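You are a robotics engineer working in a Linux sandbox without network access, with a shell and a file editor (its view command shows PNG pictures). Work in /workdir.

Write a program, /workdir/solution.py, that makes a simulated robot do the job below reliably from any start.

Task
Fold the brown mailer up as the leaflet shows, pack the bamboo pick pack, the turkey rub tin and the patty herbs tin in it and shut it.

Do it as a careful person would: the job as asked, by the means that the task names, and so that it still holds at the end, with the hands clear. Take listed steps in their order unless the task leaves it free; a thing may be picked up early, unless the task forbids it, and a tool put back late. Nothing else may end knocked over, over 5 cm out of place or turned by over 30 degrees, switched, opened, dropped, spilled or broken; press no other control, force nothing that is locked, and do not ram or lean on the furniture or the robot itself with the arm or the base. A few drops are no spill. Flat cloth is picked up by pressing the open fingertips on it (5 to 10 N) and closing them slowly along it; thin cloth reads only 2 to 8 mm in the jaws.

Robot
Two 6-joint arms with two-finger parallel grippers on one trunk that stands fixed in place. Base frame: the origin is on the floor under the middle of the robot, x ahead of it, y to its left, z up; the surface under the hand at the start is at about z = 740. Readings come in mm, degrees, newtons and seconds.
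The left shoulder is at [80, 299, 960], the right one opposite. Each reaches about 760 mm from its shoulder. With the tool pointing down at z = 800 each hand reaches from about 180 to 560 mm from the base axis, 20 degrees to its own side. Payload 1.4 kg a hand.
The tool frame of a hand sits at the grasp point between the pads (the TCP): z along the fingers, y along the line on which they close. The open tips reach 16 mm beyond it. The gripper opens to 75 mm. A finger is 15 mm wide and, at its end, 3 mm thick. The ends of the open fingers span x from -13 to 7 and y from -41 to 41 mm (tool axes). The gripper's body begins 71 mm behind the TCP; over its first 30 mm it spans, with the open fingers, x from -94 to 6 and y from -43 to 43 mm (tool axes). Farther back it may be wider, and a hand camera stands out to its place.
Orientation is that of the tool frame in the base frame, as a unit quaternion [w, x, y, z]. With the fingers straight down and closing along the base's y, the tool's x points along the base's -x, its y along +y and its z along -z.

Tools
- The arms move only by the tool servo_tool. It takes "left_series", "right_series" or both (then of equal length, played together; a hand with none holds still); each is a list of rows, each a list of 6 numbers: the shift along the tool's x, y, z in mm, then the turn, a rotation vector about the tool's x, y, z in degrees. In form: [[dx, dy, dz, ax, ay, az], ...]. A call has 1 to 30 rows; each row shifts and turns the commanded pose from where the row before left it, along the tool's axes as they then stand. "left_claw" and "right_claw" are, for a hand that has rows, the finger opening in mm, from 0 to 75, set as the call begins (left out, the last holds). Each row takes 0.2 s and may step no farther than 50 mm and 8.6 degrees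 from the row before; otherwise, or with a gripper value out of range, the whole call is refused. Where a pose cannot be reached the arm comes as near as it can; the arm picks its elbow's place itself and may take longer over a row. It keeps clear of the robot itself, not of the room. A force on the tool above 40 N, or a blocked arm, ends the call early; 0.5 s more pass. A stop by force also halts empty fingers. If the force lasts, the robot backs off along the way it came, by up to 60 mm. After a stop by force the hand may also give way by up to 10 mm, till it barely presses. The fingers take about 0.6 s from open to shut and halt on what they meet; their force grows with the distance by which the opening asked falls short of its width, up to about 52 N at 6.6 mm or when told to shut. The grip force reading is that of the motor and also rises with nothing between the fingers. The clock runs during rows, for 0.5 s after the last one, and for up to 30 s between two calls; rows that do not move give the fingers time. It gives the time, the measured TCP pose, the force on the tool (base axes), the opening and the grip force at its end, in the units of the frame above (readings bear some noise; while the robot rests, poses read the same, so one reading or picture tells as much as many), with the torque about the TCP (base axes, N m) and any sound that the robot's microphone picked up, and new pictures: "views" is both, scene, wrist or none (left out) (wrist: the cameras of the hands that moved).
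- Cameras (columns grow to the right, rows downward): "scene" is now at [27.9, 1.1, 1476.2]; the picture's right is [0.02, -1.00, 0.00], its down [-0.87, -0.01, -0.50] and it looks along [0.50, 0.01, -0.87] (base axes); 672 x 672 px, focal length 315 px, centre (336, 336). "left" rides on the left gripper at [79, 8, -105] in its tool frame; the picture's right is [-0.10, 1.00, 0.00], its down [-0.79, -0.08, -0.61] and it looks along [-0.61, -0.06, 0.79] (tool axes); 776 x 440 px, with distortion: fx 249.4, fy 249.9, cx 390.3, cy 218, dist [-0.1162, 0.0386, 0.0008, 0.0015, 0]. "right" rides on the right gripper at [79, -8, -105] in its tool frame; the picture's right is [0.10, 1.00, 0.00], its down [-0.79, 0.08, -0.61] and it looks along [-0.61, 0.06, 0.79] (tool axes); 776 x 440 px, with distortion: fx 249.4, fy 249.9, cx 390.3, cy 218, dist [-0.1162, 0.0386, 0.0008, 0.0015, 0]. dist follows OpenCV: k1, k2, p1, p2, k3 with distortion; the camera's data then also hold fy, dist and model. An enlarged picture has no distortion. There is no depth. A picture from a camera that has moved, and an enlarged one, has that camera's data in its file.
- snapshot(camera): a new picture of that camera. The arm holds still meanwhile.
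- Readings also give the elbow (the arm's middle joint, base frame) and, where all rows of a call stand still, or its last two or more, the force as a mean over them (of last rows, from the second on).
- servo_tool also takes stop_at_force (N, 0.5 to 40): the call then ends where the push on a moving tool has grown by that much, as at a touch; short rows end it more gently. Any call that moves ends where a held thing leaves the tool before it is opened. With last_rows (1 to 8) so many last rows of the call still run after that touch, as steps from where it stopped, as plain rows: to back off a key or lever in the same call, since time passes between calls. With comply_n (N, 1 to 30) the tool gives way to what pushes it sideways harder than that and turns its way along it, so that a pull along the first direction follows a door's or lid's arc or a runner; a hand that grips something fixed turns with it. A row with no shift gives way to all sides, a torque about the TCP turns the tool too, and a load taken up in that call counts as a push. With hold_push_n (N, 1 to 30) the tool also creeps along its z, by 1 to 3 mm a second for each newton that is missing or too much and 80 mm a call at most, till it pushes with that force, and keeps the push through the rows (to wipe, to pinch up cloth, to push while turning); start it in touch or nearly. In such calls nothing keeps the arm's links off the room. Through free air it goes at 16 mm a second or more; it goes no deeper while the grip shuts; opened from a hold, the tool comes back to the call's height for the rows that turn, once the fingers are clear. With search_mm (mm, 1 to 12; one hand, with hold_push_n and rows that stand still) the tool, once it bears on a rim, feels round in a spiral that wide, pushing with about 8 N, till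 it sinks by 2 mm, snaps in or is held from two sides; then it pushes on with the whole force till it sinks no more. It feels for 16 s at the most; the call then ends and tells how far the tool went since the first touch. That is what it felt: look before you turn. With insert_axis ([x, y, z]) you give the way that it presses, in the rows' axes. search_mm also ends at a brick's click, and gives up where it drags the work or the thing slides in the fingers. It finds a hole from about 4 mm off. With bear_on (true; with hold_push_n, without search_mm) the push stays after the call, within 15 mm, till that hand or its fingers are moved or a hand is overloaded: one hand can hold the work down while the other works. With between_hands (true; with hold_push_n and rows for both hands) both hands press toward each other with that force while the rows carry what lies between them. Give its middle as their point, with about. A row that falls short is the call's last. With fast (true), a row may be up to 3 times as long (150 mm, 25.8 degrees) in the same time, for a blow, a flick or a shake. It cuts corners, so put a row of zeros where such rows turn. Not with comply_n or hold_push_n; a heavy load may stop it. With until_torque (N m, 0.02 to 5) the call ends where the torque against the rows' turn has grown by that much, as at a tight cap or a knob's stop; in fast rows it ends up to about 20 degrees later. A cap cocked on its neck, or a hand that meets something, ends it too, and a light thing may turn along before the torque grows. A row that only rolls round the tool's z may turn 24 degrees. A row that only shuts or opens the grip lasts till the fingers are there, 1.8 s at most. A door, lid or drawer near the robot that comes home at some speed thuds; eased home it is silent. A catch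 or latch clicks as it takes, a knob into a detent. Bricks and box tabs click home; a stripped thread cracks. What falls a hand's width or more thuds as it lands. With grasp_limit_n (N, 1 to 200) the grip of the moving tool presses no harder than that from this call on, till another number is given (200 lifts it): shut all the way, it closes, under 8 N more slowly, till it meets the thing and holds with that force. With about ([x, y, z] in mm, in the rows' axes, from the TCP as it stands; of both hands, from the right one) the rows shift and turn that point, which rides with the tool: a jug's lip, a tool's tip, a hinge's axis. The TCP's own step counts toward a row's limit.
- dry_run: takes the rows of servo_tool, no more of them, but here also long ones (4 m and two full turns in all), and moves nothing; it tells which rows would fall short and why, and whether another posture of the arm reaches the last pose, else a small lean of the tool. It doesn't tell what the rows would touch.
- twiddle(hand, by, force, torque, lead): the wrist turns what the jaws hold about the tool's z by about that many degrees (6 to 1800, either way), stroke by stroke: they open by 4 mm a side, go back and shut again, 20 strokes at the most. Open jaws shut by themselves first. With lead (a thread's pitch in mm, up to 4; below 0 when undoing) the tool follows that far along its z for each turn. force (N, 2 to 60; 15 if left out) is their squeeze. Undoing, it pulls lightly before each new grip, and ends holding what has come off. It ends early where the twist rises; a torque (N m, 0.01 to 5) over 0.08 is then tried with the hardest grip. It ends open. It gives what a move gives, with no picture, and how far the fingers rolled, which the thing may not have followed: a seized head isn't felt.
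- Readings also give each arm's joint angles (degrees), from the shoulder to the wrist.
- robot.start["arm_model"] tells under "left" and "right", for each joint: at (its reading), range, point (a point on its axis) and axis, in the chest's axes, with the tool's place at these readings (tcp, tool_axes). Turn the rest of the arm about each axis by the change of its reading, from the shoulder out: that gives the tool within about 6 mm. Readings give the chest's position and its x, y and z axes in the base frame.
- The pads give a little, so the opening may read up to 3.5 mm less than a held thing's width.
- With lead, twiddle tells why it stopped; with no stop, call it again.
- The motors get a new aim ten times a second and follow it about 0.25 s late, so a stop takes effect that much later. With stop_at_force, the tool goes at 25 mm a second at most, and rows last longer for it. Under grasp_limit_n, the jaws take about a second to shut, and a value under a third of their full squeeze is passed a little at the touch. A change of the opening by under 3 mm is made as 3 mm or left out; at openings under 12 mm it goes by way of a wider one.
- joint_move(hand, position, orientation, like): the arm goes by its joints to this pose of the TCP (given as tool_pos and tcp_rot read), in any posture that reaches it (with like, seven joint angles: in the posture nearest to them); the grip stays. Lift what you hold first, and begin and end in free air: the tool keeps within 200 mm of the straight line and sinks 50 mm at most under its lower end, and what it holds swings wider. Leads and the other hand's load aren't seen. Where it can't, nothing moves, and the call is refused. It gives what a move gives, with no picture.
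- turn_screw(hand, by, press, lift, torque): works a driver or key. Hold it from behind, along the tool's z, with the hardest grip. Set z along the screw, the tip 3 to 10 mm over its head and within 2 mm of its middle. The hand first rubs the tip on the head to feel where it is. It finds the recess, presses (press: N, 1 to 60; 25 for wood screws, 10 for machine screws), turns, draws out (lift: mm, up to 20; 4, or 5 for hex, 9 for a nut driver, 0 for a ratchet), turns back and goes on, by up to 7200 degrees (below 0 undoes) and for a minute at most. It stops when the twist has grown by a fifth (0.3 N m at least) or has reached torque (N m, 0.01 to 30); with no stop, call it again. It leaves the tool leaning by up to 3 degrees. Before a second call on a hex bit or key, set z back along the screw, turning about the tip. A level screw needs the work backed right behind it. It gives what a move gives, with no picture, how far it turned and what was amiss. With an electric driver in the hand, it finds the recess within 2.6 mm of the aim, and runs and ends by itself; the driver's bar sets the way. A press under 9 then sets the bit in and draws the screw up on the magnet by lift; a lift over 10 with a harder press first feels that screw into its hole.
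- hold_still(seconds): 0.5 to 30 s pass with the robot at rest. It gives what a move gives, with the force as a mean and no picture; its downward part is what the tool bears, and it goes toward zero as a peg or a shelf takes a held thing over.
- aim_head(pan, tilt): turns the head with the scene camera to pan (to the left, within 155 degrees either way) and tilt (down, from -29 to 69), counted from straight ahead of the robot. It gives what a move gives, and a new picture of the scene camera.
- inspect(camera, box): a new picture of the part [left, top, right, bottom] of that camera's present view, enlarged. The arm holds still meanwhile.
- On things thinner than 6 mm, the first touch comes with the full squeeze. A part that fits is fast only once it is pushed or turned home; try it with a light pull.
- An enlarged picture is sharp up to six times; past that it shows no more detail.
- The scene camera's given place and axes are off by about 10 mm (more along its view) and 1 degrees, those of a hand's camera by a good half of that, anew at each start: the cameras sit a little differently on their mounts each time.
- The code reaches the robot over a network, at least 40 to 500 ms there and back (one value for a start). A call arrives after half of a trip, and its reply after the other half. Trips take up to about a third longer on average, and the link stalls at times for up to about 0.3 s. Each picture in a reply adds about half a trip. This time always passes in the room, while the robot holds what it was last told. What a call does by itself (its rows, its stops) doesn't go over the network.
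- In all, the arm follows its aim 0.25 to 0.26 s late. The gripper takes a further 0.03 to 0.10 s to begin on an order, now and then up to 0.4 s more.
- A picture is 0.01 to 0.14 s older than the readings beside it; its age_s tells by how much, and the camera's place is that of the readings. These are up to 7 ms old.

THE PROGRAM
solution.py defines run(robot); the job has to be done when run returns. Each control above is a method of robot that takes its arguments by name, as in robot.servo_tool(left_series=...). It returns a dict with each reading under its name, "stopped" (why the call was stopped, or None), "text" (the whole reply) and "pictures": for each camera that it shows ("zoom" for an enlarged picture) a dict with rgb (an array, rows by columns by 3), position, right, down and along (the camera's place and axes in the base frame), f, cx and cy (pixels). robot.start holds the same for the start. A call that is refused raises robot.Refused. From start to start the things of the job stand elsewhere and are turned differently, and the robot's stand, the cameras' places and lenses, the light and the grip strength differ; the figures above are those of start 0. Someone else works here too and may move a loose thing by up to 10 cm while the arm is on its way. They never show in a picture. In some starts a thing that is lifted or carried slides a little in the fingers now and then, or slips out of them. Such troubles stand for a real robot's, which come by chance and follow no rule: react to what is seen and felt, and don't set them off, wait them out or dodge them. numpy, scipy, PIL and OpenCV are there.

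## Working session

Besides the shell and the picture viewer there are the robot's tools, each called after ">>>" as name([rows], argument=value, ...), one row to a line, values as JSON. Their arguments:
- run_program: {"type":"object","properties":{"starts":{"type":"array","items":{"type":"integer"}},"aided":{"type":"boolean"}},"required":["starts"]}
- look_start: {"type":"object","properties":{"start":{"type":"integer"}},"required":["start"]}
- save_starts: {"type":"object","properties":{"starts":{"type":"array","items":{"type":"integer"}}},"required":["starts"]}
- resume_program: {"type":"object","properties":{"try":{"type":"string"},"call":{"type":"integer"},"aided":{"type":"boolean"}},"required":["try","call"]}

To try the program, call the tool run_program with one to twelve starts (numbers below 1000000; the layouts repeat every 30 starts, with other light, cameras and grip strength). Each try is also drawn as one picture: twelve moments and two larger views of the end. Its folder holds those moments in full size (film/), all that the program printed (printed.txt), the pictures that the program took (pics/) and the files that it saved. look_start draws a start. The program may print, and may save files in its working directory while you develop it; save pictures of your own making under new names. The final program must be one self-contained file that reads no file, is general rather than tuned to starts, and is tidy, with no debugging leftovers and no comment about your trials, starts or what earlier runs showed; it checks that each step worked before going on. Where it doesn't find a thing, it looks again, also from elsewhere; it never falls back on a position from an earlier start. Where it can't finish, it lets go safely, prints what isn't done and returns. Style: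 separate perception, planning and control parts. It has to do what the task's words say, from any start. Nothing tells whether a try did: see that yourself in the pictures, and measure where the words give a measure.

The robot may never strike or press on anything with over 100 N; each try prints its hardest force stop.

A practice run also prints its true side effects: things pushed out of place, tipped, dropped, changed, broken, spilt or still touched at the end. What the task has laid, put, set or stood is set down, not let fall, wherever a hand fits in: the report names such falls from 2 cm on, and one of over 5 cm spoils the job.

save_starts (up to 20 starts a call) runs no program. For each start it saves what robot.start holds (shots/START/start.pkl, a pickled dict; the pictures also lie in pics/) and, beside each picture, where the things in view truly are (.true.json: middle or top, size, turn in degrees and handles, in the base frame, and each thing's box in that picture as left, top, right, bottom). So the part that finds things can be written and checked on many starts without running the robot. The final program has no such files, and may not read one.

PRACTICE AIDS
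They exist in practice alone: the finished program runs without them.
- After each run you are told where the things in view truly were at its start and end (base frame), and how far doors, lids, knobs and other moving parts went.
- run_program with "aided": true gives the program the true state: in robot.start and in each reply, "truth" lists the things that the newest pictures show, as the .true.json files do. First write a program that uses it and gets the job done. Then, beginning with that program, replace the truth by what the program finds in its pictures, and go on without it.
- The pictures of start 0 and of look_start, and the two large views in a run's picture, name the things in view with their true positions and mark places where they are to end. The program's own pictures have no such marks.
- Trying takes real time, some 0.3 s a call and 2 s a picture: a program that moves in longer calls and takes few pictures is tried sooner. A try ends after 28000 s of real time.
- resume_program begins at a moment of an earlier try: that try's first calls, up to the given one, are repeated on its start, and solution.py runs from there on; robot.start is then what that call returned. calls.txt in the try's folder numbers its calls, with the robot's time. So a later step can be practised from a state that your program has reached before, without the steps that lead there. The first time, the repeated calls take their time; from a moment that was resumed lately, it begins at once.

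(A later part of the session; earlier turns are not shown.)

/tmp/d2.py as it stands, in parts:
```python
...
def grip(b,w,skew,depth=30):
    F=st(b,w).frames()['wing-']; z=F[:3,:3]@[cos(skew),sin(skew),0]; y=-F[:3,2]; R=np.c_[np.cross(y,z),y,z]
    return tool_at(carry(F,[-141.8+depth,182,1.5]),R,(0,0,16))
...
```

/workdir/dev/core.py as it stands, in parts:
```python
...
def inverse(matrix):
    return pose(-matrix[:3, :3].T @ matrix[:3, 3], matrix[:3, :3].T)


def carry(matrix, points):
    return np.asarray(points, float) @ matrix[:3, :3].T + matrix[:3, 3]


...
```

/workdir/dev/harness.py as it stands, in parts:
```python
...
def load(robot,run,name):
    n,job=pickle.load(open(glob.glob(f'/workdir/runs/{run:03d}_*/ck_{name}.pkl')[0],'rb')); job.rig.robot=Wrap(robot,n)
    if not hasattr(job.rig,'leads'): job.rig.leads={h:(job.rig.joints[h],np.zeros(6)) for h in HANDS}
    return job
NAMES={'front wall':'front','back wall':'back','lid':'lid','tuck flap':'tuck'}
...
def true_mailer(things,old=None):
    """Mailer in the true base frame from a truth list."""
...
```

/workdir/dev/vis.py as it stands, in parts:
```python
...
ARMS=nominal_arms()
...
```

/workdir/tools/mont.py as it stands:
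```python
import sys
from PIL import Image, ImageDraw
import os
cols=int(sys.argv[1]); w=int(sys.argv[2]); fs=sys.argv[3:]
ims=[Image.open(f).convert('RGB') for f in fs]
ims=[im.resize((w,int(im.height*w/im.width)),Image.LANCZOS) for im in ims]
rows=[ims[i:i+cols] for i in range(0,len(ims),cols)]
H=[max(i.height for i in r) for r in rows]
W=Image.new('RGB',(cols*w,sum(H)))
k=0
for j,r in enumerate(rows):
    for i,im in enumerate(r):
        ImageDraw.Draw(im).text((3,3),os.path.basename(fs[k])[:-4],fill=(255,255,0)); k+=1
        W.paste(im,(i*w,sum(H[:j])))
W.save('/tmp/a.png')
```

```bash
cd /workdir; cat src/30_camera.py src/32_blank.py; cat solution.py; cat tools/mock.py; cat dev/vis.py
```

```text
# ======================================================================================
# Perception: pictures
# ======================================================================================

def camera_pose(picture):
    axes = np.array([picture["right"], picture["down"], picture["along"]], float).T
    return pose(picture["position"], Rotation.from_matrix(axes).as_matrix())


class View:
    """A picture with its lens and the best known pose of its camera."""

    def __init__(self, picture, camera, name, joints=None):
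        self.name, self.camera, self.joints = name, camera, joints
        self.focal = np.array([picture["f"], picture.get("fy", picture["f"])])
        self.centre = np.array([picture["cx"], picture["cy"]]) - 0.5
        self.distortion = np.array(picture["dist"], float) if picture.get("dist") is not None else None
        self.raw = np.asarray(picture["rgb"])
        self.rgb = cv2.GaussianBlur(self.raw.astype(np.float32), (0, 0), 0.8)
        self.size = np.array(self.raw.shape[1::-1])

    def pixels(self, points, camera=None):
        """Pixels of base-frame points; NaN for those beside or behind the camera."""
        local = carry(inverse(self.camera if camera is None else camera), points)
        flat = local[..., :2] / np.where(local[..., 2:] > 5, local[..., 2:], np.nan)
        if self.distortion is not None:
            k1, k2, p1, p2, _ = self.distortion
            x, y = flat[..., 0], flat[..., 1]
            r = x * x + y * y
            gain = 1 + k1 * r + k2 * r * r
            flat = np.stack([x * gain + 2 * p1 * x * y + p2 * (r + 2 * x * x),
                             y * gain + p1 * (r + 2 * y * y) + 2 * p2 * x * y], -1)
        return flat * self.focal + self.centre

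    def rays(self, pixels):
        flat = (np.asarray(pixels, float).reshape(-1, 2) - self.centre) / self.focal
        if self.distortion is not None:
            criteria = (cv2.TERM_CRITERIA_COUNT, 20, 0)
            flat = cv2.undistortPointsIter(flat[:, None], np.eye(3), self.distortion, None, None, criteria)[:, 0]
        return np.c_[flat, np.ones(len(flat))] @ self.camera[:3, :3].T

    def on_level(self, pixels, height):
        rays = self.rays(pixels)
        return self.camera[:3, 3] + rays * ((height - self.camera[2, 3]) / rays[:, 2:])

    def colours(self, pixels):
        """Colours at these pixels; NaN outside the picture."""
        where = np.nan_to_num(pixels, nan=-9.0, posinf=-9.0, neginf=-9.0)
        return np.stack([map_coordinates(self.rgb[..., channel], [where[..., 1], where[..., 0]], order=1, cval=np.nan)
                         for channel in range(3)], -1)

    def from_above(self, xs, ys, height):
        """The picture redrawn on a level plane: rows along xs, columns along ys."""
        grid = np.stack([*np.meshgrid(xs, ys, indexing="ij"), np.full((len(xs), len(ys)), height)], -1)
        return self.colours(self.pixels(grid))


def warmth(rgb):
    """High on brown card, about zero on the blue table and on the robot."""
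    return (rgb[..., 0] - rgb[..., 2]) / (rgb.mean(-1) + 10)


def find_fingertip(grey, guess):
    """Pixel of the dark, upward pointing fingertip near the guess, or None."""
    left, top = np.round(guess).astype(int) - 35
    patch = cv2.resize(grey[top:top + 85, left:left + 70], None, fx=4, fy=4, interpolation=cv2.INTER_CUBIC)
    dark, light = np.percentile(patch[-60:], 15), np.percentile(patch[:200], 60)
    labels = cv2.connectedComponents((patch < (dark + light) / 2).astype(np.uint8))[1]
    finger = np.bincount(labels[-1][labels[-1] > 0], minlength=1).argmax()
    if finger == 0:
        return None
    rows, columns = np.nonzero(labels == finger)
    end = columns[rows < rows.min() + 12]
    if rows.min() == 0 or np.ptp(end) > 36:
        return None
    return np.array([left + (end.mean() + 0.5) / 4, top + rows.min() / 4]) - 0.5


def fingertip_corners(opening):
    """The points of the fingers that the hand camera sees as their tips (tool frame)."""
    return np.array([[6.0, side * (opening / 2 + 1.0), 15.3] for side in (-1, 1)])


# ======================================================================================
# Perception: the flat blank, and the calibration on it
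# ======================================================================================

def outline_samples(names, spacing=4.0):
    """Points along the cut edges of panels on the flat blank: their panels, places and outward normals."""
    owners, points, normals = [], [], []
    for name in names:
        panel = PANELS[name]
        for edge, (a, b) in enumerate(zip(panel.outline, np.roll(panel.outline, -1, 0))):
            length = np.linalg.norm(b - a)
            if edge in panel.joined or length < 7:
                continue
            count = int(length // spacing)
            for share in (np.arange(count) + 0.5) / count:
                owners.append(name)
                points.append([*(a + share * (b - a)), CARD])
                normals.append([(b - a)[1] / length, (a - b)[0] / length, 0.0])
    return np.array(owners), np.array(points), np.array(normals)


def _blank_border():
    _, points, normals = outline_samples(PANELS)
    beyond = (points + 6 * normals)[:, :2]
    free = [all(cv2.pointPolygonTest(panel.outline.astype(np.float32), tuple(point), False) < 0
                for panel in PANELS.values()) for point in beyond]
    at_tab = (np.abs(points[:, 0]) > 229) & (np.abs(np.abs(points[:, 1]) - 30) < 13)
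    return points[free & ~at_tab], normals[free & ~at_tab]


BORDER, BORDER_NORMALS = _blank_border()


def find_blank(view):
    """Rough place of the flat blank, by matching its shape to the brown part of the table."""
    cell = 5.0
    xs, ys = np.arange(-50, 1000, cell), np.arange(-650, 650, cell)
    rgb = view.from_above(xs, ys, TABLE_Z + CARD)
    with np.errstate(invalid="ignore"):
        heat, green = warmth(rgb), (rgb[..., 1] - rgb[..., 2]) / (rgb[..., 0] - rgb[..., 2] + 1e-3)
        brown = (heat > 0.55) & (green > 0.25) & (green < 0.75)
        evidence = brown - 1.0 * ((heat < 0.35) & (rgb.mean(-1) > 0.6 * np.median(rgb[brown].mean(-1))))
    half = 62
    best = (-np.inf, None)
    for yaw in range(0, 360, 4):
        shape = np.zeros((2 * half + 1,) * 2, np.uint8)
        for panel in PANELS.values():
            corners = panel.outline @ rot_z(yaw)[:2, :2].T / cell + half
            cv2.fillPoly(shape, [np.round(corners[:, ::-1]).astype(np.int32)], 1)
        template = 2.0 * shape - cv2.dilate(shape, np.ones((9, 9), np.uint8))
        score = cv2.matchTemplate(evidence.astype(np.float32), template.astype(np.float32), cv2.TM_CCORR)
        i, j = np.unravel_index(score.argmax(), score.shape)
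        if score[i, j] / shape.sum() > best[0]:
            best = (score[i, j] / shape.sum(), on_table(xs[i + half], ys[j + half], yaw))
    return best[1] if best[0] > 0.45 else None


def image_normals(view, points, alongs, outwards):
    """Pixels of edge points, and the unit normals of their edges in the picture, pointing outward."""
    pixels = view.pixels(points)
    tangents = view.pixels(points + alongs) - pixels
    normals = tangents[:, ::-1] * [1, -1] / (np.linalg.norm(tangents, axis=1)[:, None] + 1e-9)
    return pixels, normals * np.sign(((view.pixels(points + outwards) - pixels) * normals).sum(1))[:, None]


def peak_offsets(strength, weight, offsets):
    """For each row, the offset of its best weighted peak (between samples) and that peak's score."""
    score = strength * weight
    index = score[:, 1:-1].argmax(1) + 1
    rows = np.arange(len(index))
    before, peak, after = strength[rows, index - 1], strength[rows, index], strength[rows, index + 1]
    fraction = np.clip(0.5 * (before - after) / np.minimum(before - 2 * peak + after, -1e-6), -1, 1)
    return offsets[index] + fraction * (offsets[1] - offsets[0]), score[rows, index]


def fit_blank(view, place, reach=40):
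    """Fits the flat blank's border to a picture.  Gives its pose in the camera's frame, or None."""
    alongs = np.cross([0, 0, 1], BORDER_NORMALS)
    for span in [span for span in (40, 30, 20, 12, 8, 5, 3, 3) if span <= reach]:
        pixels, normals = image_normals(view, carry(place, BORDER), alongs @ place[:3, :3].T,
                                        BORDER_NORMALS @ place[:3, :3].T)
        offsets = np.arange(-span - 5, span + 5.01, 0.5)
        rgb = view.colours(pixels[:, None] + offsets[None, :, None] * normals[:, None])
        red, heat, light = rgb[..., 0] - rgb[..., 2], warmth(rgb), rgb.mean(-1)
        with np.errstate(invalid="ignore"):
            card_to_table = (heat[:, 5:-15] > 0.5) & (heat[:, 20:] < 0.3) & (light[:, 20:] > 0.45 * light[:, 5:-15])
        found, score = peak_offsets(np.nan_to_num(red[:, 9:-11] - red[:, 11:-9]),
                                    card_to_table * np.exp(-0.5 * (offsets[10:-10] / span) ** 2), offsets[10:-10])
        seen = score > 3
        if seen.sum() < 40:
            return None
        targets, normals, points = (pixels + found[:, None] * normals)[seen], normals[seen], carry(place, BORDER[seen])
        middle = points.mean(0)

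        def misses(step):
            moved = carry(pose(step[:3]) @ about(middle, turn(step[3:])), points)
            along_normal = np.nan_to_num(((view.pixels(moved) - targets) * normals).sum(1))
            return np.r_[along_normal / max(span / 5, 0.5), step * [0.02, 0.02, 0.02, 0.1, 0.1, 0.1]]

        step = minimise(misses, np.zeros(6), 4, outliers=len(points))
        place = pose(step[:3]) @ about(middle, turn(step[3:])) @ place
    close = np.abs(misses(step)[:-6]) < 2
    if close.sum() < 70 or close.mean() < 0.7 or np.linalg.eigvalsh(np.cov(points[close].T))[1] < 45 ** 2:
        return None
    return inverse(view.camera) @ place


class Calibration:
    """Finds the errors of both arms from their cameras' sightings of the blank and of their own fingertips."""

    def __init__(self, arms):
        self.arms = arms
        self.places = []
        self.sightings = []
        self.fingertips = []

    def blank_lies_at(self, place):
        """Sightings from now on are of the blank as it lies about there."""
        self.places.append(np.array([*place[:2, 3], yaw_of(place)]))

    def add_sighting(self, view, blank_in_camera):
        torques = self.arms[view.name].weight_torques(view.joints)
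        self.sightings.append((view.name, view.joints, torques, len(self.places) - 1, blank_in_camera))

    def add_fingertips(self, view, opening):
        corners = fingertip_corners(opening)
        grey = view.rgb.mean(-1)
        found = [find_fingertip(grey, guess) for guess in view.pixels(corners, self.arms[view.name].camera_seat)]
        if all(pixel is not None for pixel in found):
            self.fingertips.append((view, corners, np.array(found)))

    def _misses(self, values):
        size = len(ArmModel.SPREAD)
        errors = dict(zip(HANDS, (values[:size], values[size:2 * size])))
        places = [on_table(*place) for place in values[2 * size:].reshape(-1, 3)]
        seats = {hand: self.arms[hand].seat(errors[hand]) for hand in HANDS}
        misses = []
        for hand, joints, torques, index, blank_in_camera in self.sightings:
            seen = places[index] @ inverse(seats[hand] @ blank_in_camera)
            misses.append(difference(seen, self.arms[hand].truly(joints, errors[hand], torques)) * [1, 1, 1, 4, 4, 4])
        for view, corners, found in self.fingertips:
            misses.append((view.pixels(corners, seats[view.name]) - found).ravel())
        return np.concatenate(misses + [errors[hand] / ArmModel.SPREAD for hand in HANDS])

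    def solve(self):
        """Updates the arm models and gives the blank's latest place."""
        size = len(ArmModel.SPREAD)
        values = np.concatenate([self.arms[hand].errors for hand in HANDS] + self.places)
        values = minimise(self._misses, values, 2)
        values = minimise(lambda trial: self._misses(trial) / 2.5, values, 3,
                          outliers=6 * len(self.sightings) + 4 * len(self.fingertips))
        for i, hand in enumerate(HANDS):
            self.arms[hand].errors = values[i * size:(i + 1) * size]
        self.places = list(values[2 * size:].reshape(-1, 3))
        self.misses = self._misses(values)
        return on_table(*self.places[-1])


import sys; sys.path.insert(0,'/workdir/dev')
from harness import *
@quiet
def run(robot):
    job=load(robot,16,'centred'); rig,P,H,see,hold,lift=helpers(job); h='left'; M=job.mailer.place[:3,:3]
    hold('right',(20,21),(174,35,-90),19); see('right',views=('scene',)); save(job,'held')
    for n in (6,8):
        R=rot_y(-15)@hand_turn(90,14,-90)
        f=Flap(job,'left','front',(-30,-119.4),(0,1),R,w=40); A=f.A
        log('TRY',n)
        rig.swing({h:A(0,-12,30).tool},claws={h:40}); work(job,h,A(0,-10,-1),speed=60); rig.settle(h,within=1.5); rig.trim[h]*=0
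        work(job,h,A(0,4,-1),speed=30); w0=f.where(); log('  touch',w0,M.T@rig.push(h,f.c))
        work(job,h,A(0,w0[0]+.3*n,-1,w0[2],n,0),speed=60); w0=f.where(); log('  engaged',w0,M.T@rig.push(h,f.c)); closeup(job,h,f.c)
        for a in (4,8,12,18,24,30,36):
            work(job,h,A(a,w0[0],w0[1],w0[2],n,min(4.4,.4*a)),speed=60); d=f.where()-w0
            new=np.degrees(np.arctan2(d[1],f.r-d[0])); short=f.r-np.hypot(d[1],f.r-d[0])
            use_truth(job,(h,),True); log(f'  goal {a} a={new:.0f} true={job.mailer.angles["front"]:.0f} short={short:.1f} side={d[2]:.1f}',M.T@rig.push(h,f.c),job.mailer.place[:2,3])
            if abs(short)>12 and not MOCK: break
        else:
            work(job,h,A(20,w0[0],w0[1],w0[2],n*.7,0),A(14,-14,0,w0[2])); use_truth(job,(h,)); save(job,'pried'); return
        work(job,h,rig.tool(h)); work(job,h,shifted(rig.tool(h),[-30,0,15])); use_truth(job,(h,))
"""Runs solution.py against a perfect kinematic robot without pictures: catches reach errors."""
import sys,os,pickle,glob,runpy,traceback; sys.path.insert(0,'/workdir/dev'); os.chdir('/tmp'); open('log.txt','w')
import harness, core
from core import *
class Mock:
    Refused=Exception; start=None
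    def bind(s,job): s.rig=job.rig; s.T=dict(job.rig.sent); s.q={h:job.rig.read_joints(h) for h in HANDS}; s.w={h:job.rig.opening(h) for h in HANDS}; s.t=0
    def reply(s):
        r=dict(stopped=None,text='',time=s.t,pictures={})
        for h in HANDS:
            x,y,z,w=Rotation.from_matrix(s.T[h][:3,:3]).as_quat(); q=s.q[h]
            r.update({h+'_tool_pos':s.T[h][:3,3],h+'_tcp_rot':[w,x,y,z],h+'_joint angles':[q[0],q[1],0,*q[2:]],h+'_grip_width':s.w[h],h+'_ft_force':[0,0,0],h+'_finger_force':0})
        return r
    def servo_tool(s,**k):
        for h in HANDS:
            for row in k.get(h+'_series',[]):
                assert np.linalg.norm(row[:3])<=50 and np.linalg.norm(row[3:])<=8.6,row
                s.T[h]=s.T[h]@twist(np.array(row)); a=s.rig.arms[h]; q=a.solve(s.T[h],s.q[h],a.as_read); s.q[h]=s.q[h] if q is None else q
            s.w[h]=k.get(h+'_claw',s.w[h])
        if os.environ.get('GAP'): import vis; print('gap',s.rig.robot.n,round(vis.hands_gap(s.rig.arms,s.q,s.w)),{h[0]:s.T[h][:3,3].round() for h in HANDS},{h[0]:s.q[h].round() for h in HANDS})
        s.t+=.7+.2*max(len(k.get(h+'_series',[])) for h in HANDS)
        return s.reply()
    def hold_still(s,**k): return s.reply()
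    def snapshot(s,camera,box=None):
        p=dict(rgb=np.zeros((8,8,3),np.uint8),position=[0,0,1500],right=[0,-1,0],down=[-1,0,0],along=[0,0,-1],f=300,cx=4,cy=4); r=s.reply(); r['pictures']={camera:p,'zoom':p}; return r
    inspect=snapshot
m=Mock(); m.start=pickle.load(open('/workdir/shots/14/start.pkl','rb')); load0=harness.load; init0=core.Job.__init__
def init(job,robot): init0(job,robot); m.bind(job)
core.Job.__init__=init
def load(robot,*a):
    job=load0(robot,*a); m.bind(job); return job
harness.load=load; harness.MOCK=True; core.Job.calibrate=lambda *a,**k:None
try: runpy.run_path(sys.argv[1] if len(sys.argv)>1 else '/workdir/solution.py')['run'](m); print('mock ok',round(m.t),'s')
except Exception as e: print('MOCK FAIL',[f'{os.path.basename(f.filename)}:{f.lineno}' for f in traceback.extract_tb(e.__traceback__) if 'solution' in f.filename or 'core' in f.filename],repr(e))
"""Offline hand model, clearances and drawings."""
import sys; sys.path.insert(0,'/workdir/dev')
from core import *
from scipy.spatial import cKDTree, ConvexHull
def finger_section(z): return np.interp(-z,[-16,0,20,50,71],[-7,-13,-32,-62,-94]), 3+0.22*(16-z)
def hand_parts(w,hand='left'):
    parts=[]; zs=[16,0,-20,-50,-71]
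    for s in (-1,1):
        for a,b in zip(zs,zs[1:]):
            parts.append(('f+' if s>0 else 'f-',np.array([[x,s*y,z] for z in (a,b) for x in (finger_section(z)[0],6) for y in (w/2,w/2+finger_section(z)[1])])))
    box=lambda x0,x1,y0,y1,z0,z1:np.array([[x,y,z] for x in (x0,x1) for y in (y0,y1) for z in (z0,z1)],float)
    h=max(45,w/2+22); parts.append(('rail',box(-94,6,-h,h,-105,-71)))
    parts.append(('motor',np.array([[-44+32*cos(a),32*sin(a),z] for a in range(0,360,45) for z in (-105,-250)])))
    c=8 if hand=='left' else -8
    parts.append(('cam',box(70,100,c-16,c+16,-126,-95))); parts.append(('boom',box(-10,80,-14,14,-135,-115)))
    return parts
_cache={}
def hand_cloud(w,hand='left'):
    k=(round(w),hand)
    if k not in _cache:
        rng=np.random.default_rng(0); pts=[];names=[]
        for n,p in hand_parts(w,hand):
            H=ConvexHull(p); q=[p]
            for t in H.simplices:
                a,b,c=p[t]; m=int(max(np.linalg.norm(b-a),np.linalg.norm(c-a),np.linalg.norm(c-b))/(3 if p[:,2].max()>-10 else 7))+1
                q.append(np.array([a+(b-a)*i/m+(c-a)*j/m for i in range(m+1) for j in range(m+1-i)]))
            q=np.unique(np.round(np.vstack(q)/(1 if p[:,2].max()>-10 else 2))*(1 if p[:,2].max()>-10 else 2),axis=0); pts.append(q); names+=[n]*len(q)
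        _cache[k]=(np.vstack(pts),np.array(names))
    return _cache[k]
def panel_dist(p,panel):
    """signed-ish distance of points (flat frame) to the slab of a panel"""
    o=panel.outline; a=o; b=np.roll(o,-1,0); d=b-a
    r=p[:,None,:2]-a[None]; t=np.clip((r*d).sum(-1)/(d*d).sum(-1),0,1); e=np.linalg.norm(r-t[...,None]*d,axis=-1).min(1)
    cross=((a[None,:,1]>p[:,None,1])!=(b[None,:,1]>p[:,None,1]))&(p[:,None,0]<d[None,:,0]*(p[:,None,1]-a[None,:,1])/(d[None,:,1]+1e-12)+a[None,:,0])
    e[cross.sum(1)%2==1]=0; h=np.abs(p[:,2]-1.5)-1.5
    return np.where(e==0,h,np.hypot(e,np.maximum(h,0)))
def clear(tool,w,mailer,hand='left',limit=8,tipz=8):
    """{panel: (dist, part, tool point)} for what comes nearer than limit; tips (z>tipz) are listed apart"""
    pts,names=hand_cloud(w,hand); P=carry(tool,pts); out={}
    for n,F in mailer.frames().items():
        q=carry(inverse(F),P); near=np.abs(q[:,2])<limit+3
        if not near.any(): continue
        d=panel_dist(q[near],PANELS[n]); tip=pts[near][:,2]>tipz
        for tag,m in (('',~tip),('@tip',tip)):
            if m.any() and d[m].min()<limit: i=np.flatnonzero(m)[d[m].argmin()]; out[n+tag]=(round(d[i],1),names[near][i],pts[near][i].round().astype(int).tolist())
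    z=P[:,2]-TABLE_Z; m=pts[:,2]<=tipz
    if z[m].min()<limit: out['table']=(round(z[m].min(),1),names[m][z[m].argmin()])
    return out
def arm_cloud(arm,q,w,hand):
    tool,pts,_=arm.chain(q); c=[carry(tool,hand_cloud(w,hand)[0][::3])]; r=[np.zeros(len(c[0]))]
    for a,b in ((pts[2],pts[3]),(pts[3],pts[4])): c.append(a+np.linspace(0,1,15)[:,None]*(b-a)); r.append(np.full(15,40.))
    return np.vstack(c),np.concatenate(r)
def hands_gap(arms,qs,ws):
    (a,ra),(b,rb)=[arm_cloud(arms[h],qs[h],ws[h],h) for h in HANDS]; best=1e9
    for m in (rb==0,rb>0):
        d,i=cKDTree(b[m]).query(a); best=min(best,(d-ra-rb[m][i]).min())
    return best
def draw(mailer,tools,views=((-150,25),(-90,0),(180,0),(180,89)),size=330,span=460,centre=(0,30,70),extra=()):
    """tools: list of (pose, opening, hand). views: (azimuth of the eye in the mailer frame, elevation)."""
    ims=[]; I=inverse(mailer.place)
    polys=[]
    for n,F in mailer.frames().items(): o=PANELS[n].outline; polys.append((carry(I@F,np.c_[o,np.full(len(o),1.5)]),(90,150,205),False))
    for T,w,h in tools:
        for n,p in hand_parts(w,h): polys.append((carry(I@T,p),(200,120,60) if h=='left' else (90,170,90),True))
    for p in extra: polys.append((np.asarray(p,float),(60,60,220),True))
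    for az,el in views:
        eye=rot_z(az)@rot_y(-el)@[1,0,0]; r=rot_z(az)@[0,1,0]; u=np.cross(eye,r); im=np.full((size,size,3),255,np.uint8)
        for p,col,hull in sorted(polys,key=lambda t:t[0].mean(0)@eye):
            q=((np.c_[(p-centre)@r,-(p-centre)@u]*size/span+size/2)*8).astype(np.int32)
            if hull: q=cv2.convexHull(q)[:,0]
            o=im.copy(); cv2.fillPoly(o,[q],col,cv2.LINE_AA,3); im=cv2.addWeighted(o,.55,im,.45,0); cv2.polylines(im,[q],True,tuple(int(c*.5) for c in col),1,cv2.LINE_AA,3)
        ims.append(im)
    return np.hstack(ims)
def nominal_arms():
    import pickle; s=pickle.load(open('/workdir/shots/14/start.pkl','rb'))
    return {h:ArmModel(s['arm_model'][h],np.array(s['chest position']),inverse(read_pose(s,h))@camera_pose(s['pictures'][h])) for h in HANDS}
ARMS=nominal_arms()
def reach(hand,T):
    a=ARMS[hand]; q=a.solve(T,ready_joints(hand),a.as_read)
    return (None,-99) if q is None else (q,round(a.margin(q)))
```

View /workdir/start0/pics/000_scene.png

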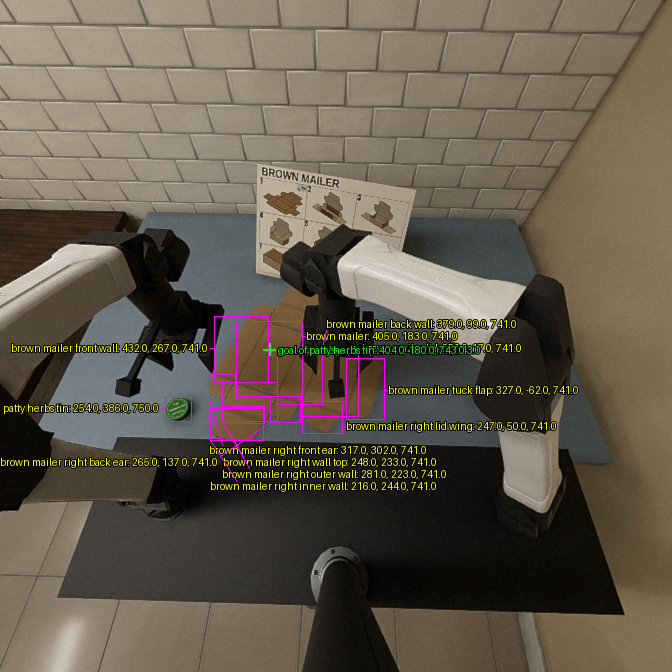

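```bash
cd /workdir; ls runs/001*/pics runs/002*/pics | head -40; ls *.png /tmp/*.png 2>/dev/null | head; python3 -c "
import json;d=json.load(open('shots/14/pics/000_scene.true.json'))
for t in (d if isinstance(d,list) else d.get('things',d)): print(t)
" | head -40
```

```text
/tmp/a.png
/tmp/f00.png
/tmp/f01.png
/tmp/f02.png
/tmp/f03.png
/tmp/f04.png
/tmp/f05.png
/tmp/f06.png
/tmp/f07.png
/tmp/f08.png
{'name': 'brown mailer', 'centre': [439.0, 76.0, 741.0], 'size': [196.0, 113.0, 3.0], 'yaw': -91.0, 'tilt': 0, 'foot_top_z': [740.0, 743.0], 'box': [265, 343, 347, 386]}
{'name': 'bamboo pick pack', 'centre': [556.0, -266.0, 749.0], 'size': [100.0, 40.0, 18.0], 'yaw': -41.0, 'tilt': 0, 'foot_top_z': [740.0, 758.0], 'box': [436, 306, 455, 331]}
{'name': 'brown mailer inside', 'top': [443.0, 76.0, 743.0], 'size': [152.0, 86.0], 'yaw': -91.0}
{'name': 'turkey rub tin', 'centre': [604.0, 272.0, 750.0], 'size': [53.0, 53.0, 20.0], 'yaw': 77.0, 'tilt': 0, 'foot_top_z': [740.0, 760.0], 'box': [228, 299, 249, 319]}
{'name': 'patty herbs tin', 'centre': [692.0, 356.0, 750.0], 'size': [53.0, 53.0, 20.0], 'yaw': 65.0, 'tilt': 0, 'foot_top_z': [740.0, 760.0], 'box': [206, 276, 224, 294]}
{'name': 'brown mailer right front ear', 'centre': [350.0, -42.0, 741.0], 'handles': [[353.0, -61.0, 741.0]], 'moves': 'turns', 'axis': [-1.0, 0.02, 0.0], 'pivot': [348.0, -17.0, 741.0], 'now': -0.0, 'shut_open': [90.0, 0.0], 'box': [345, 386, 368, 410]}
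{'name': 'brown mailer left inner wall', 'centre': [444.0, 275.0, 741.0], 'handles': [[445.0, 298.0, 741.0]], 'moves': 'turns', 'axis': [1.0, -0.02, 0.0], 'pivot': [443.0, 244.0, 741.0], 'now': 0.0, 'shut_open': [90.0, 0.0], 'box': [211, 344, 244, 382]}
{'name': 'brown mailer left front ear', 'centre': [356.0, 198.0, 741.0], 'handles': [[360.0, 218.0, 741.0]], 'moves': 'turns', 'axis': [1.0, -0.02, 0.0], 'pivot': [353.0, 173.0, 741.0], 'now': -0.0, 'shut_open': [90.0, 0.0], 'box': [241, 384, 266, 408]}
{'name': 'brown mailer left wall top', 'centre': [443.0, 241.0, 741.0], 'moves': 'turns', 'axis': [1.0, -0.02, 0.0], 'pivot': [443.0, 237.0, 741.0], 'now': 0.0, 'shut_open': [90.0, 0.0], 'box': [236, 344, 246, 382]}
{'name': 'brown mailer right inner wall', 'centre': [434.0, -123.0, 741.0], 'handles': [[434.0, -146.0, 741.0]], 'moves': 'turns', 'axis': [-1.0, 0.02, 0.0], 'pivot': [435.0, -92.0, 741.0], 'now': 0.0, 'shut_open': [90.0, 0.0], 'box': [376, 346, 403, 385]}
{'name': 'brown mailer right wall top', 'centre': [435.0, -89.0, 741.0], 'moves': 'turns', 'axis': [-1.0, 0.02, 0.0], 'pivot': [435.0, -85.0, 741.0], 'now': 0.0, 'shut_open': [90.0, 0.0], 'box': [373, 364, 376, 385]}
{'name': 'brown mailer left outer wall', 'centre': [443.0, 206.0, 741.0], 'moves': 'turns', 'axis': [1.0, -0.02, 0.0], 'pivot': [442.0, 174.0, 741.0], 'now': -0.0, 'shut_open': [90.0, 0.0], 'box': [238, 342, 271, 384]}
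{'name': 'brown mailer right outer wall', 'centre': [436.0, -54.0, 741.0], 'moves': 'turns', 'axis': [-1.0, 0.02, 0.0], 'pivot': [437.0, -22.0, 741.0], 'now': -0.0, 'shut_open': [90.0, 0.0], 'box': [347, 344, 374, 387]}
{'name': 'brown mailer front wall', 'centre': [352.0, 78.0, 741.0], 'moves': 'turns', 'axis': [0.02, 1.0, 0.0], 'pivot': [383.0, 78.0, 741.0], 'now': -0.0, 'shut_open': [90.0, 0.0], 'box': [262, 384, 346, 411]}
{'name': 'brown mailer left back ear', 'centre': [529.0, 194.0, 741.0], 'handles': [[526.0, 213.0, 741.0]], 'moves': 'turns', 'axis': [1.0, -0.02, 0.0], 'pivot': [530.0, 169.0, 741.0], 'now': 0.0, 'shut_open': [90.0, 0.0], 'box': [252, 324, 275, 343]}
{'name': 'brown mailer right back ear', 'centre': [523.0, -46.0, 741.0], 'handles': [[519.0, -65.0, 741.0]], 'moves': 'turns', 'axis': [-1.0, 0.02, 0.0], 'pivot': [526.0, -21.0, 741.0], 'now': 0.0, 'shut_open': [90.0, 0.0], 'box': [346, 325, 364, 344]}ls: cannot access 'runs/001*/pics': No such file or directory
ls: cannot access 'runs/002*/pics': No such file or directory
```

```bash
cd /workdir; ls runs | head -8; ls runs/*/pics | grep zoom | head -5; ls runs/$(ls runs | head -1)/pics; ls runs/$(ls runs | head -2|tail -1)/pics; ls
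```

```text
003_start21
004_start14
005_start14
006_start14
007_start14
008_start14
009_start14
010_start14
001_zoom.json
001_zoom.png
002_zoom.json
002_zoom.png
003_zoom.json
000_left.json
000_left.png
000_right.json
000_right.png
000_scene.json
000_scene.png
001_zoom.json
001_zoom.png
002_zoom.json
002_zoom.png
003_zoom.json
003_zoom.png
004_zoom.json
004_zoom.png
005_zoom.json
005_zoom.png
006_zoom.json
006_zoom.png
000_left.json
000_left.png
000_right.json
000_right.png
000_scene.json
000_scene.png
038_left.json
038_left.png
038_scene.json
038_scene.png
040_scene.json
040_scene.png
041_zoom.json
041_zoom.png
042_scene.json
042_scene.png
043_zoom.json
043_zoom.png
044_left.json
044_left.png
044_scene.json
044_scene.png
045_zoom.json
045_zoom.png
047_zoom.json
047_zoom.png
dev
pics
runs
shots
solution.py
src
start0
tools
```

```bash
cd /workdir; python3 tools/mont.py 2 1300 runs/003_start21/pics/001_zoom.png runs/003_start21/pics/002_zoom.png runs/003_start21/pics/003_zoom.png runs/003_start21/pics/004_zoom.png
```

```text
(no output)
```

View /tmp/a.png

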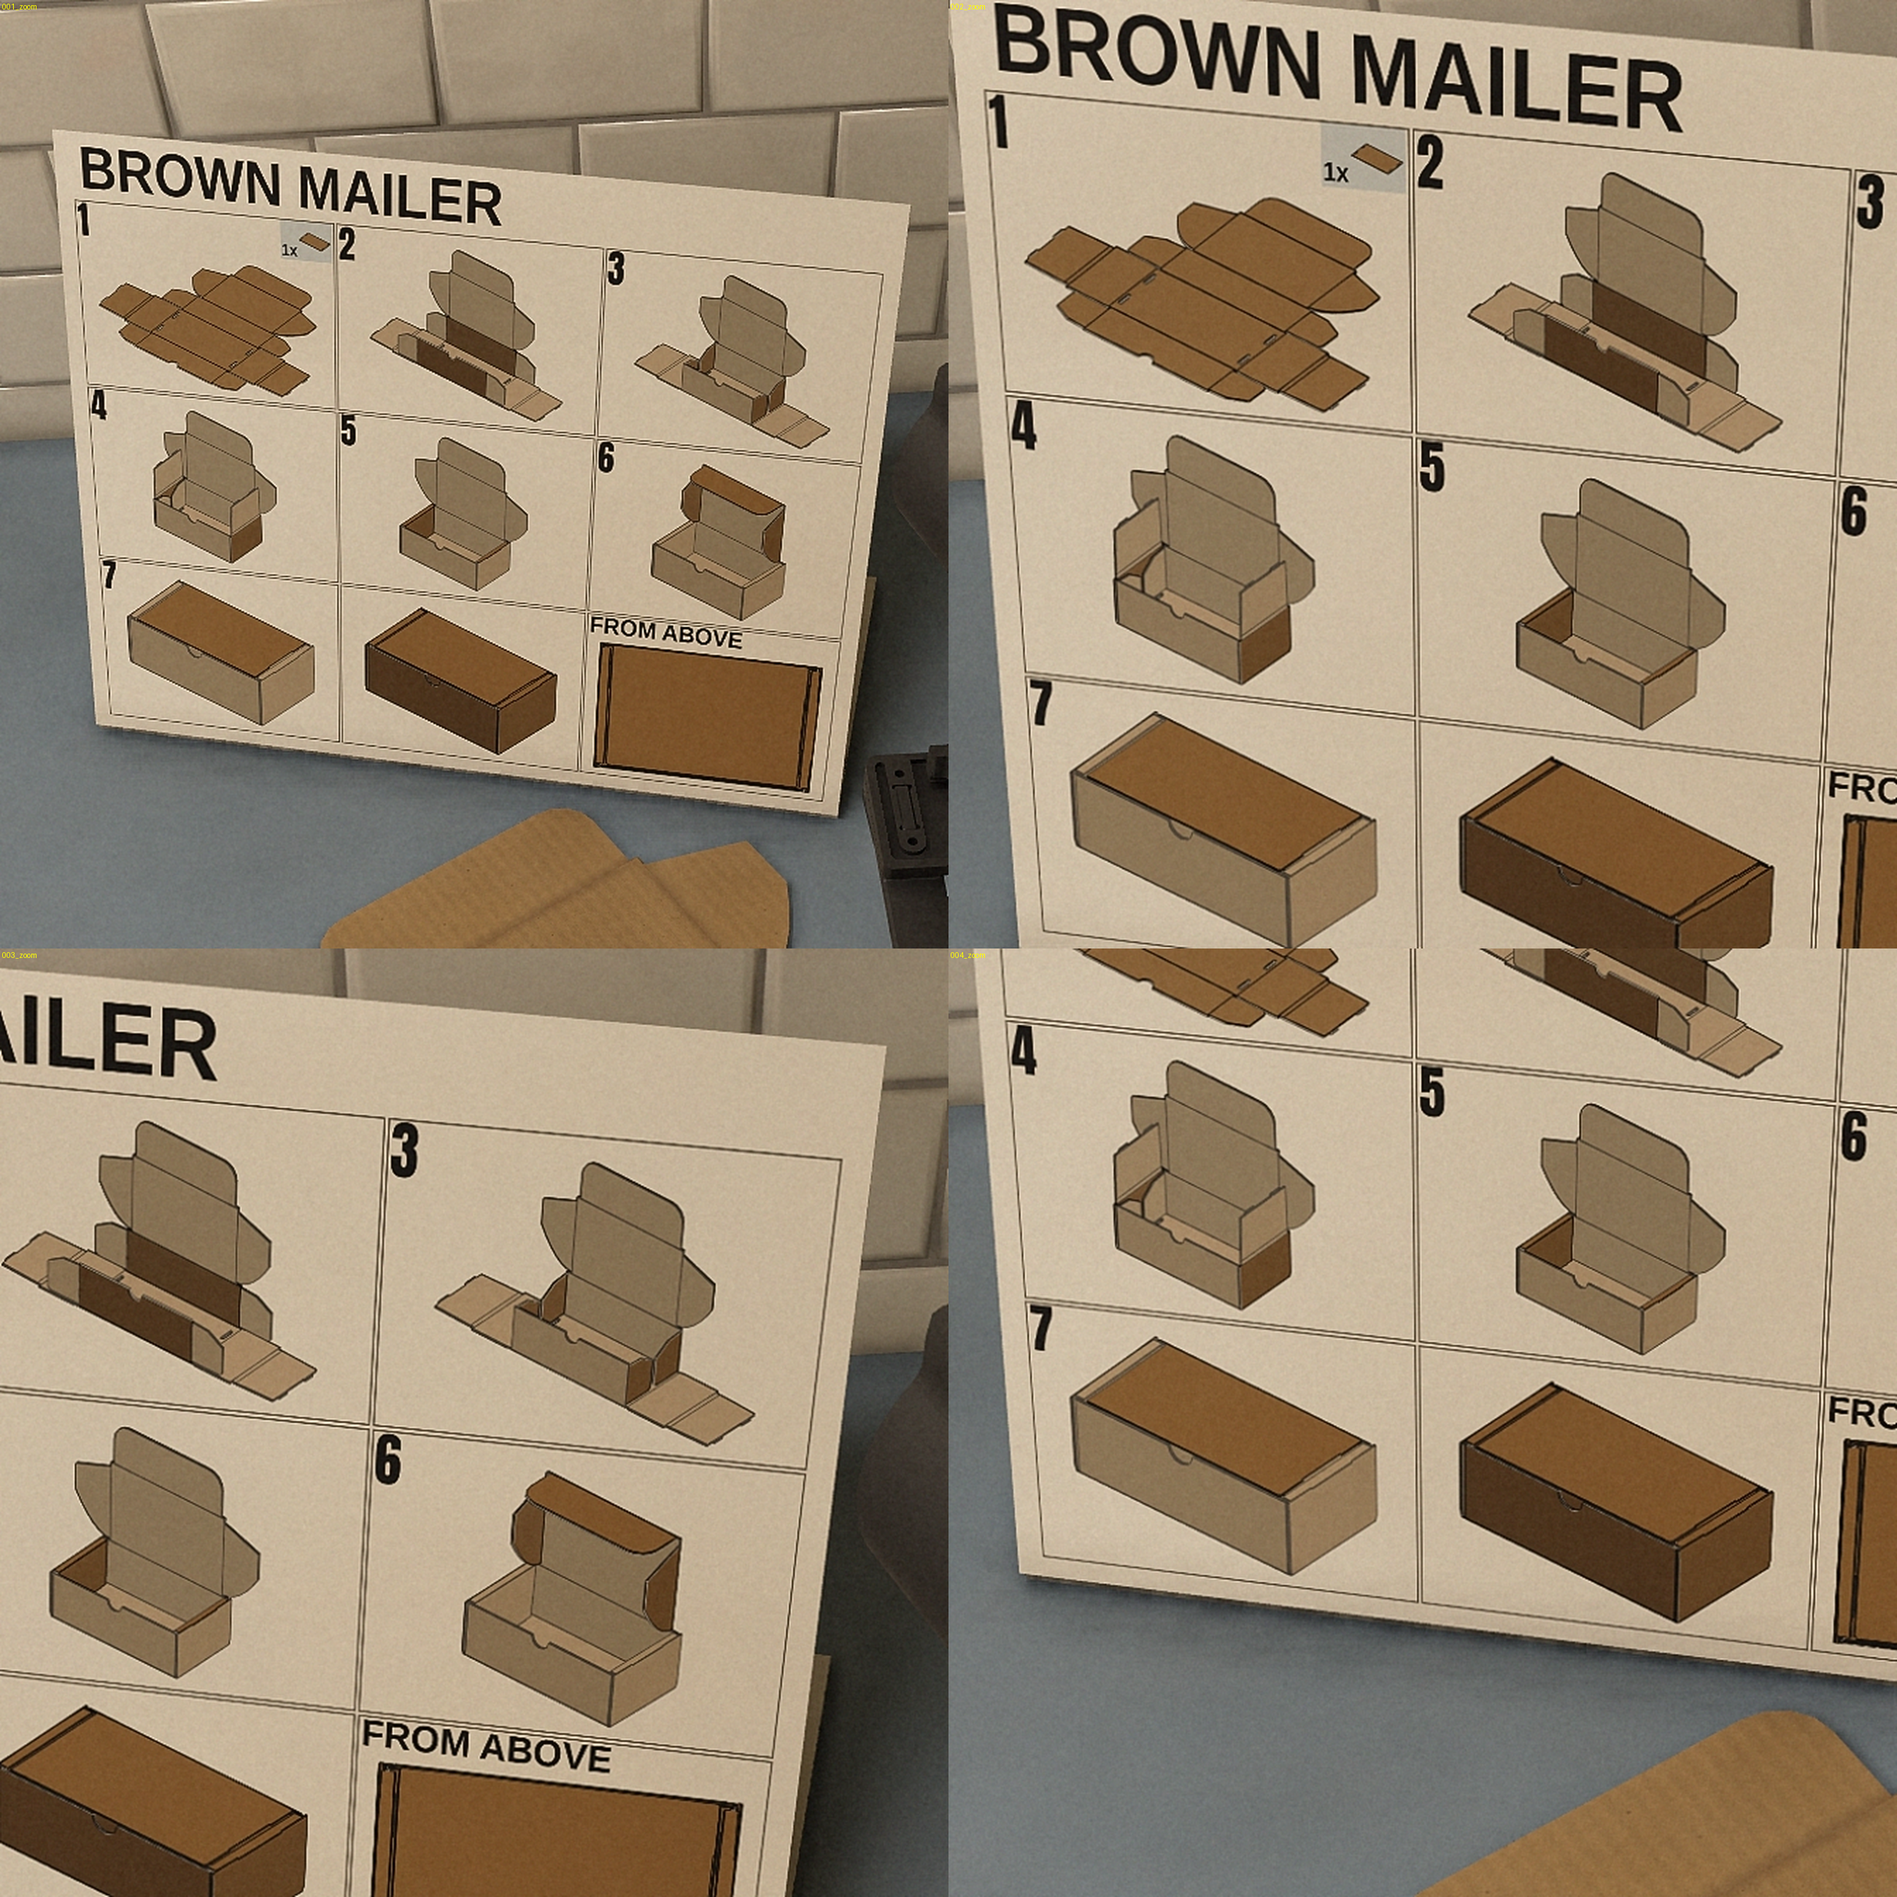

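```bash
cd /workdir; cat dev/exp_back.py; echo ------; cat runs/031_start14/solution.py; echo -----; cat runs/023_start14/log.txt | cut -c1-170 | head -50; python3 -c "
import sys;sys.path.insert(0,'dev')
import vis
print(vis.ARMS['left'].limits.T, vis.ARMS['left'].points, vis.ARMS['left'].axes.round(2))"
```

```text
import sys; sys.path.insert(0,'/workdir/dev')
from harness import *
@quiet
def run(robot):
    job=load(robot,16,'centred'); rig,P,H,see,hold,lift=helpers(job)
    hold('right',(40,165),(130,38,0),22); see()
    f=Flap(job,'left','wing-',(-141.8,184),(1,0),rot_y(-14)@rot_x(27)@rot_z(90)@POINTING_DOWN)
    f.pry(5.5,2.4,33)
    if MOCK: job.mailer.angles['wing-']=15
    f.push(2.4,62,2,17)
    rig.line('left',shifted(rig.tool('left'),[0,20,40]),claw=24); lift('right'); hold('right',(30,-25),(110,40,90),22); see()
    save(job,'wing')
    def G(b,w,skew,depth=32,f=0):
        F=job.mailer.changed(**{'back':b,'lid':min(b/3,8),'wing-':w}).frames(); W=F['wing-']; z=W[:3,:3]@[cos(skew),sin(skew),0]; y=-W[:3,2]
        return Aim(tool_at(carry(W,[-141.8+depth,182,1.5]),np.c_[np.cross(y,z),y,z]),F['lid'][:3,2]*f)
    w=job.mailer.angles['wing-'] if not MOCK else 42
    rig.swing({'left':G(0,w,20,-25).tool}); rig.line('left',G(0,w,20,-5)); rig.settle('left',within=2); rig.line('left',G(0,w,20),speed=50); see('left')
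    rig.line('left',G(0,w,20),claw=0,grasp_limit_n=25,wait=4); see('left')
    path=[(15,42,12),(30,40,2),(45,35,-10),(60,28,-20),(75,20,-30),(90,10,-38),(105,3,-42),(113,0,-42)]
    for i in range(0,8,2):
        rig.line('left',*[G(*p,f=2.5) for p in path[i:i+2]],speed=80); see('left',views=('scene',))
    rig.line('left',G(100,3,-42,f=1),G(88,5,-40)); rig.line('left',G(88,5,-40),claw=24,wait=2); rig.line('left',shifted(rig.tool('left'),-70*rig.tool('left')[:3,2])); see('left',views=('scene',))
    save(job,'back')
------
import sys; sys.path.insert(0,'/workdir/dev')
from harness import *
@quiet
def run(robot):
    job=load(robot,16,'centred'); rig,P,H,see,hold,lift=helpers(job); h='left'; M=job.mailer.place[:3,:3]
    hold('right',(20,21),(174,35,-90),26); see(); save(job,'held')
    R=rot_y(-25)@hand_turn(90,35,-90); f=Flap(job,'left','front',(-25,-119.4),(0,1),R,w=50); A,B=f.A,f.B
    def note(tag):
        use_truth(job,(h,),True); a=job.mailer.angles['front']; I=inverse(job.mailer.place); p=carry(I,rig.point(h,f.c)); F=-I[:3,:3]@rig.force(h)
        e=carry(I@f.frame(a),f.edge) if a<65 else p; r=e-[0,-56.4,1.5]
        log(f'{tag} a={a:.1f} tau={(r[2]*F[1]-r[1]*F[2])/1000:.2f}',F,p,job.mailer.place[:2,3],fmt({k:v for k,v in job.mailer.angles.items() if k!='front'}))
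    def Bz(a,t=0):
        phi=max(0,90-f.ramp-a); return A(a,13*cos(phi),-1-13*sin(phi),0,t*np.tan(np.radians(max(phi-15,0))),t)
    rig.swing({h:A(0,-14,30).tool},claws={h:50}); work(job,h,A(0,-14,-10),Bz(0),speed=60); note('in')
    for a in (5,10,15,20,25,30,20,10,30,45,60): work(job,h,Bz(a,t=min(1.5+a/8,4)),speed=50); note(f'to {a}')
    if job.mailer.angles['front']<30 and not MOCK: return
    f.R=rot_y(-25)@hand_turn(90,25,-90); f.ramp=25
    for a in (45,30,60,75,90): work(job,h,Bz(a,t=3),speed=50); note(f'to {a}')
    f.R=rot_y(-25)@hand_turn(90,10,-90)
    for a in (105,120,135,150,165,178): work(job,h,Bz(a,t=4),speed=50); note(f'to {a}')
    work(job,h,Bz(178,t=9),speed=50); note('press')
    for a,t in ((165,4),(150,3),(135,2),(120,1.5),(105,1),(90,0),(70,0)): work(job,h,Bz(a,t=t),speed=50); note(f'to {a}')
    work(job,h,shifted(rig.tool(h),[-10,0,40])); note('free')
    save(job,'front')
-----
   T 90 [424.8   2.4] -86.7 z 742.0 tilt 0 
  engaged [5.2 1.2 0.2]
  a=5 short=0.3 t=0.0 side=0.2 [-5.8 -1.3 -1.5]
  a=13 short=-0.1 t=0.4 side=0.5 [-5.1  1.  -0.1]
  a=21 short=0.2 t=0.5 side=0.0 [-5.8 -2.  -0.2]
  a=25 short=-0.1 t=0.7 side=0.2 [-5.1  0.3 -0.2]
  a=31 short=-0.2 t=1.2 side=0.1 [-5.4 -0.5  0.6]
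  a=35 short=0.1 t=1.5 side=-0.2 [-6.3 -1.   1. ]
   T 101 [425.1   2.4] -86.5 z 742.0 tilt 0 wing-=34
   T 103 [425.1   2.4] -86.5 z 742.0 tilt 0 wing-=14
105 met l goal [-135.1  184.     3.8] at [-136.6  185.5    5.6] F [0.4 1.3 0.6] w 30.0 t=164 real=31
   T 107 [425.1   2.4] -86.5 z 742.0 tilt 0 wing-=35
107  l goal [-127.1  184.    26.4] at [-127.5  185.6   26.7] F [-1.6 -0.2 -1.4] w 30.0 t=166 real=34
   T 109 [425.1   2.4] -86.5 z 742.0 tilt 0 wing-=57
109  l goal [-111.6  184.    39.5] at [-113.7  184.5   40.7] F [-3.4 -4.6 -0.7] w 30.0 t=168 real=37
   T 111 [425.1   2.4] -86.5 z 742.0 tilt 0 wing-=26
   T 117 [426.4   3.3] -86.5 z 741.0 tilt 0 wing-=26
CHECKPOINT wing call 117
   T 121 [426.5   3.3] -86.6 z 741.0 tilt 0 wing-=26
121  l goal [-107.8  181.7   11.4] at [-108.5  184.7   17. ] F [-0.1  1.2 -0.1] w 24.0 t=184 real=56
   T 123 [426.5   3.3] -86.6 z 741.0 tilt 0 wing-=25
123  l goal [-107.5  182.    11.4] at [-107.7  183.7   13.1] F [-0.9  1.9  0.5] w 2.4 t=186 real=60
   T 125 [426.5   3.3] -86.6 z 741.0 tilt 0 wing-=41 lid=7 back=28
125  l goal [-104.5  151.3   83.1] at [-106.1  153.9   80.4] F [-0.4 -0.2 -1.5] w 2.4 t=188 real=64
   T 127 [426.6   3.3] -86.7 z 741.0 tilt 0 wing-=29 back=57 lid=8
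127  l goal [-107.3  101.2  118.1] at [-109.   101.2  114.5] F [-0.9  4.  -2.1] w 2.4 t=191 real=68
   T 129 [426.8   3.1] -86.8 z 741.0 tilt 0 wing-=12 back=89 lid=8
129  l goal [-109.8   43.4  125.9] at [-115.1   42.9  119.9] F [-2.8  2.4  0.2] w 2.4 t=193 real=72
   T 131 [426.8   3.1] -86.8 z 741.0 tilt 0 wing-=2 back=115 lid=6
131  l goal [-109.8   -0.4  113.2] at [-116.3   -0.9  106. ] F [-1.7  3.  -1.6] w 2.4 t=195 real=76
   T 135 [426.8   3.1] -86.8 z 741.0 tilt 0 back=51 wing-=20
135  l goal [-167.7   40.1  169.5] at [-166.6   39.5  167.4] F [-1.   3.6 -0.3] w 24.3 t=199 real=84
CHECKPOINT back call 135
[[-148.  -88.    2.  -88.    2. -118.]
 [ 173.  118.  175.   88.  178.  118.]] [[  60.1  300.   919.1]
 [  80.1  298.9  960. ]
 [ 157.2  294.9 1212.4]
 [ 408.2  281.8 1191.2]
 [ 447.9  279.7 1117.3]
 [ 408.6  281.9 1081.9]] [[ 0.    0.   -1.  ]
 [ 0.05  1.    0.  ]
 [ 0.05  1.    0.  ]
 [ 0.05  1.    0.  ]
 [ 1.   -0.05  0.  ]
 [-0.   -0.    1.  ]]
```

```bash
cd /workdir
python3 - <<'EOF'
import json,sys
sys.path.insert(0,'dev')
from harness import *
import os
acc={}
for s in range(30):
    d=json.load(open(f'shots/{s}/pics/000_scene.true.json')); d=d if isinstance(d,list) else d.get('things',d)
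    ml,_=true_mailer(d,None) if any(t['name']=='brown mailer' for t in d) else (None,None)
    if ml is None: continue
    for t in d:
        if 'now' in t: acc.setdefault(NAMES[t['name'][13:]],[]).append(np.r_[carry(inverse(ml.place),t['pivot']),carry(inverse(ml.place),t['centre']),ml.place[:3,:3].T@t['axis']])
for k,v in acc.items(): print(k,np.mean(v,0).round(1),len(v))
EOF
rm -f log.txt
```

```text
wing+ [ 86.9 172.9   1.  110.3 174.9   1.   -0.   -1.    0. ] 12
front_ear+ [ 94.9 -88.8   1.  120.  -86.7   1.    0.   -1.    0. ] 27
rim+ [161.1  -0.    1.  164.8  -0.    1.   -0.   -1.    0. ] 23
outer+ [ 98.3   0.    1.  130.   -0.1   1.   -0.   -1.    0. ] 25
lid [ -0.2 119.5   1.   -0.1 174.3   1.    1.   -0.    0. ] 14
inner+ [168.   -0.1   1.  199.1  -0.    1.    0.   -1.    0. ] 22
tuck [ -0.1 228.9   1.   -0.1 257.    1.    1.   -0.    0. ] 12
back_ear+ [ 94.8  88.7   1.  119.9  86.6   1.    0.   -1.    0. ] 22
back [-0.  56.4  1.  -0.  88.3  1.   1.  -0.   0. ] 25
front [  0.  -56.4   1.    0.  -87.7   1.   -1.   -0.    0. ] 27
wing- [ -87.2  172.6    1.  -110.3  174.8    1.     0.     1.     0. ] 12
inner- [-168.2   -0.2    1.  -199.1   -0.2    1.    -0.     1.     0. ] 19
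back_ear- [ -95.    88.8    1.  -120.1   86.6    1.     0.     1.     0. ] 19
rim- [-161.3   -0.1    1.  -164.9   -0.1    1.    -0.     1.     0. ] 23
front_ear- [ -95.   -88.8    1.  -120.   -86.7    1.    -0.     1.     0. ] 24
outer- [ -98.3    0.     1.  -130.    -0.     1.    -0.     1.     0. ] 24
```

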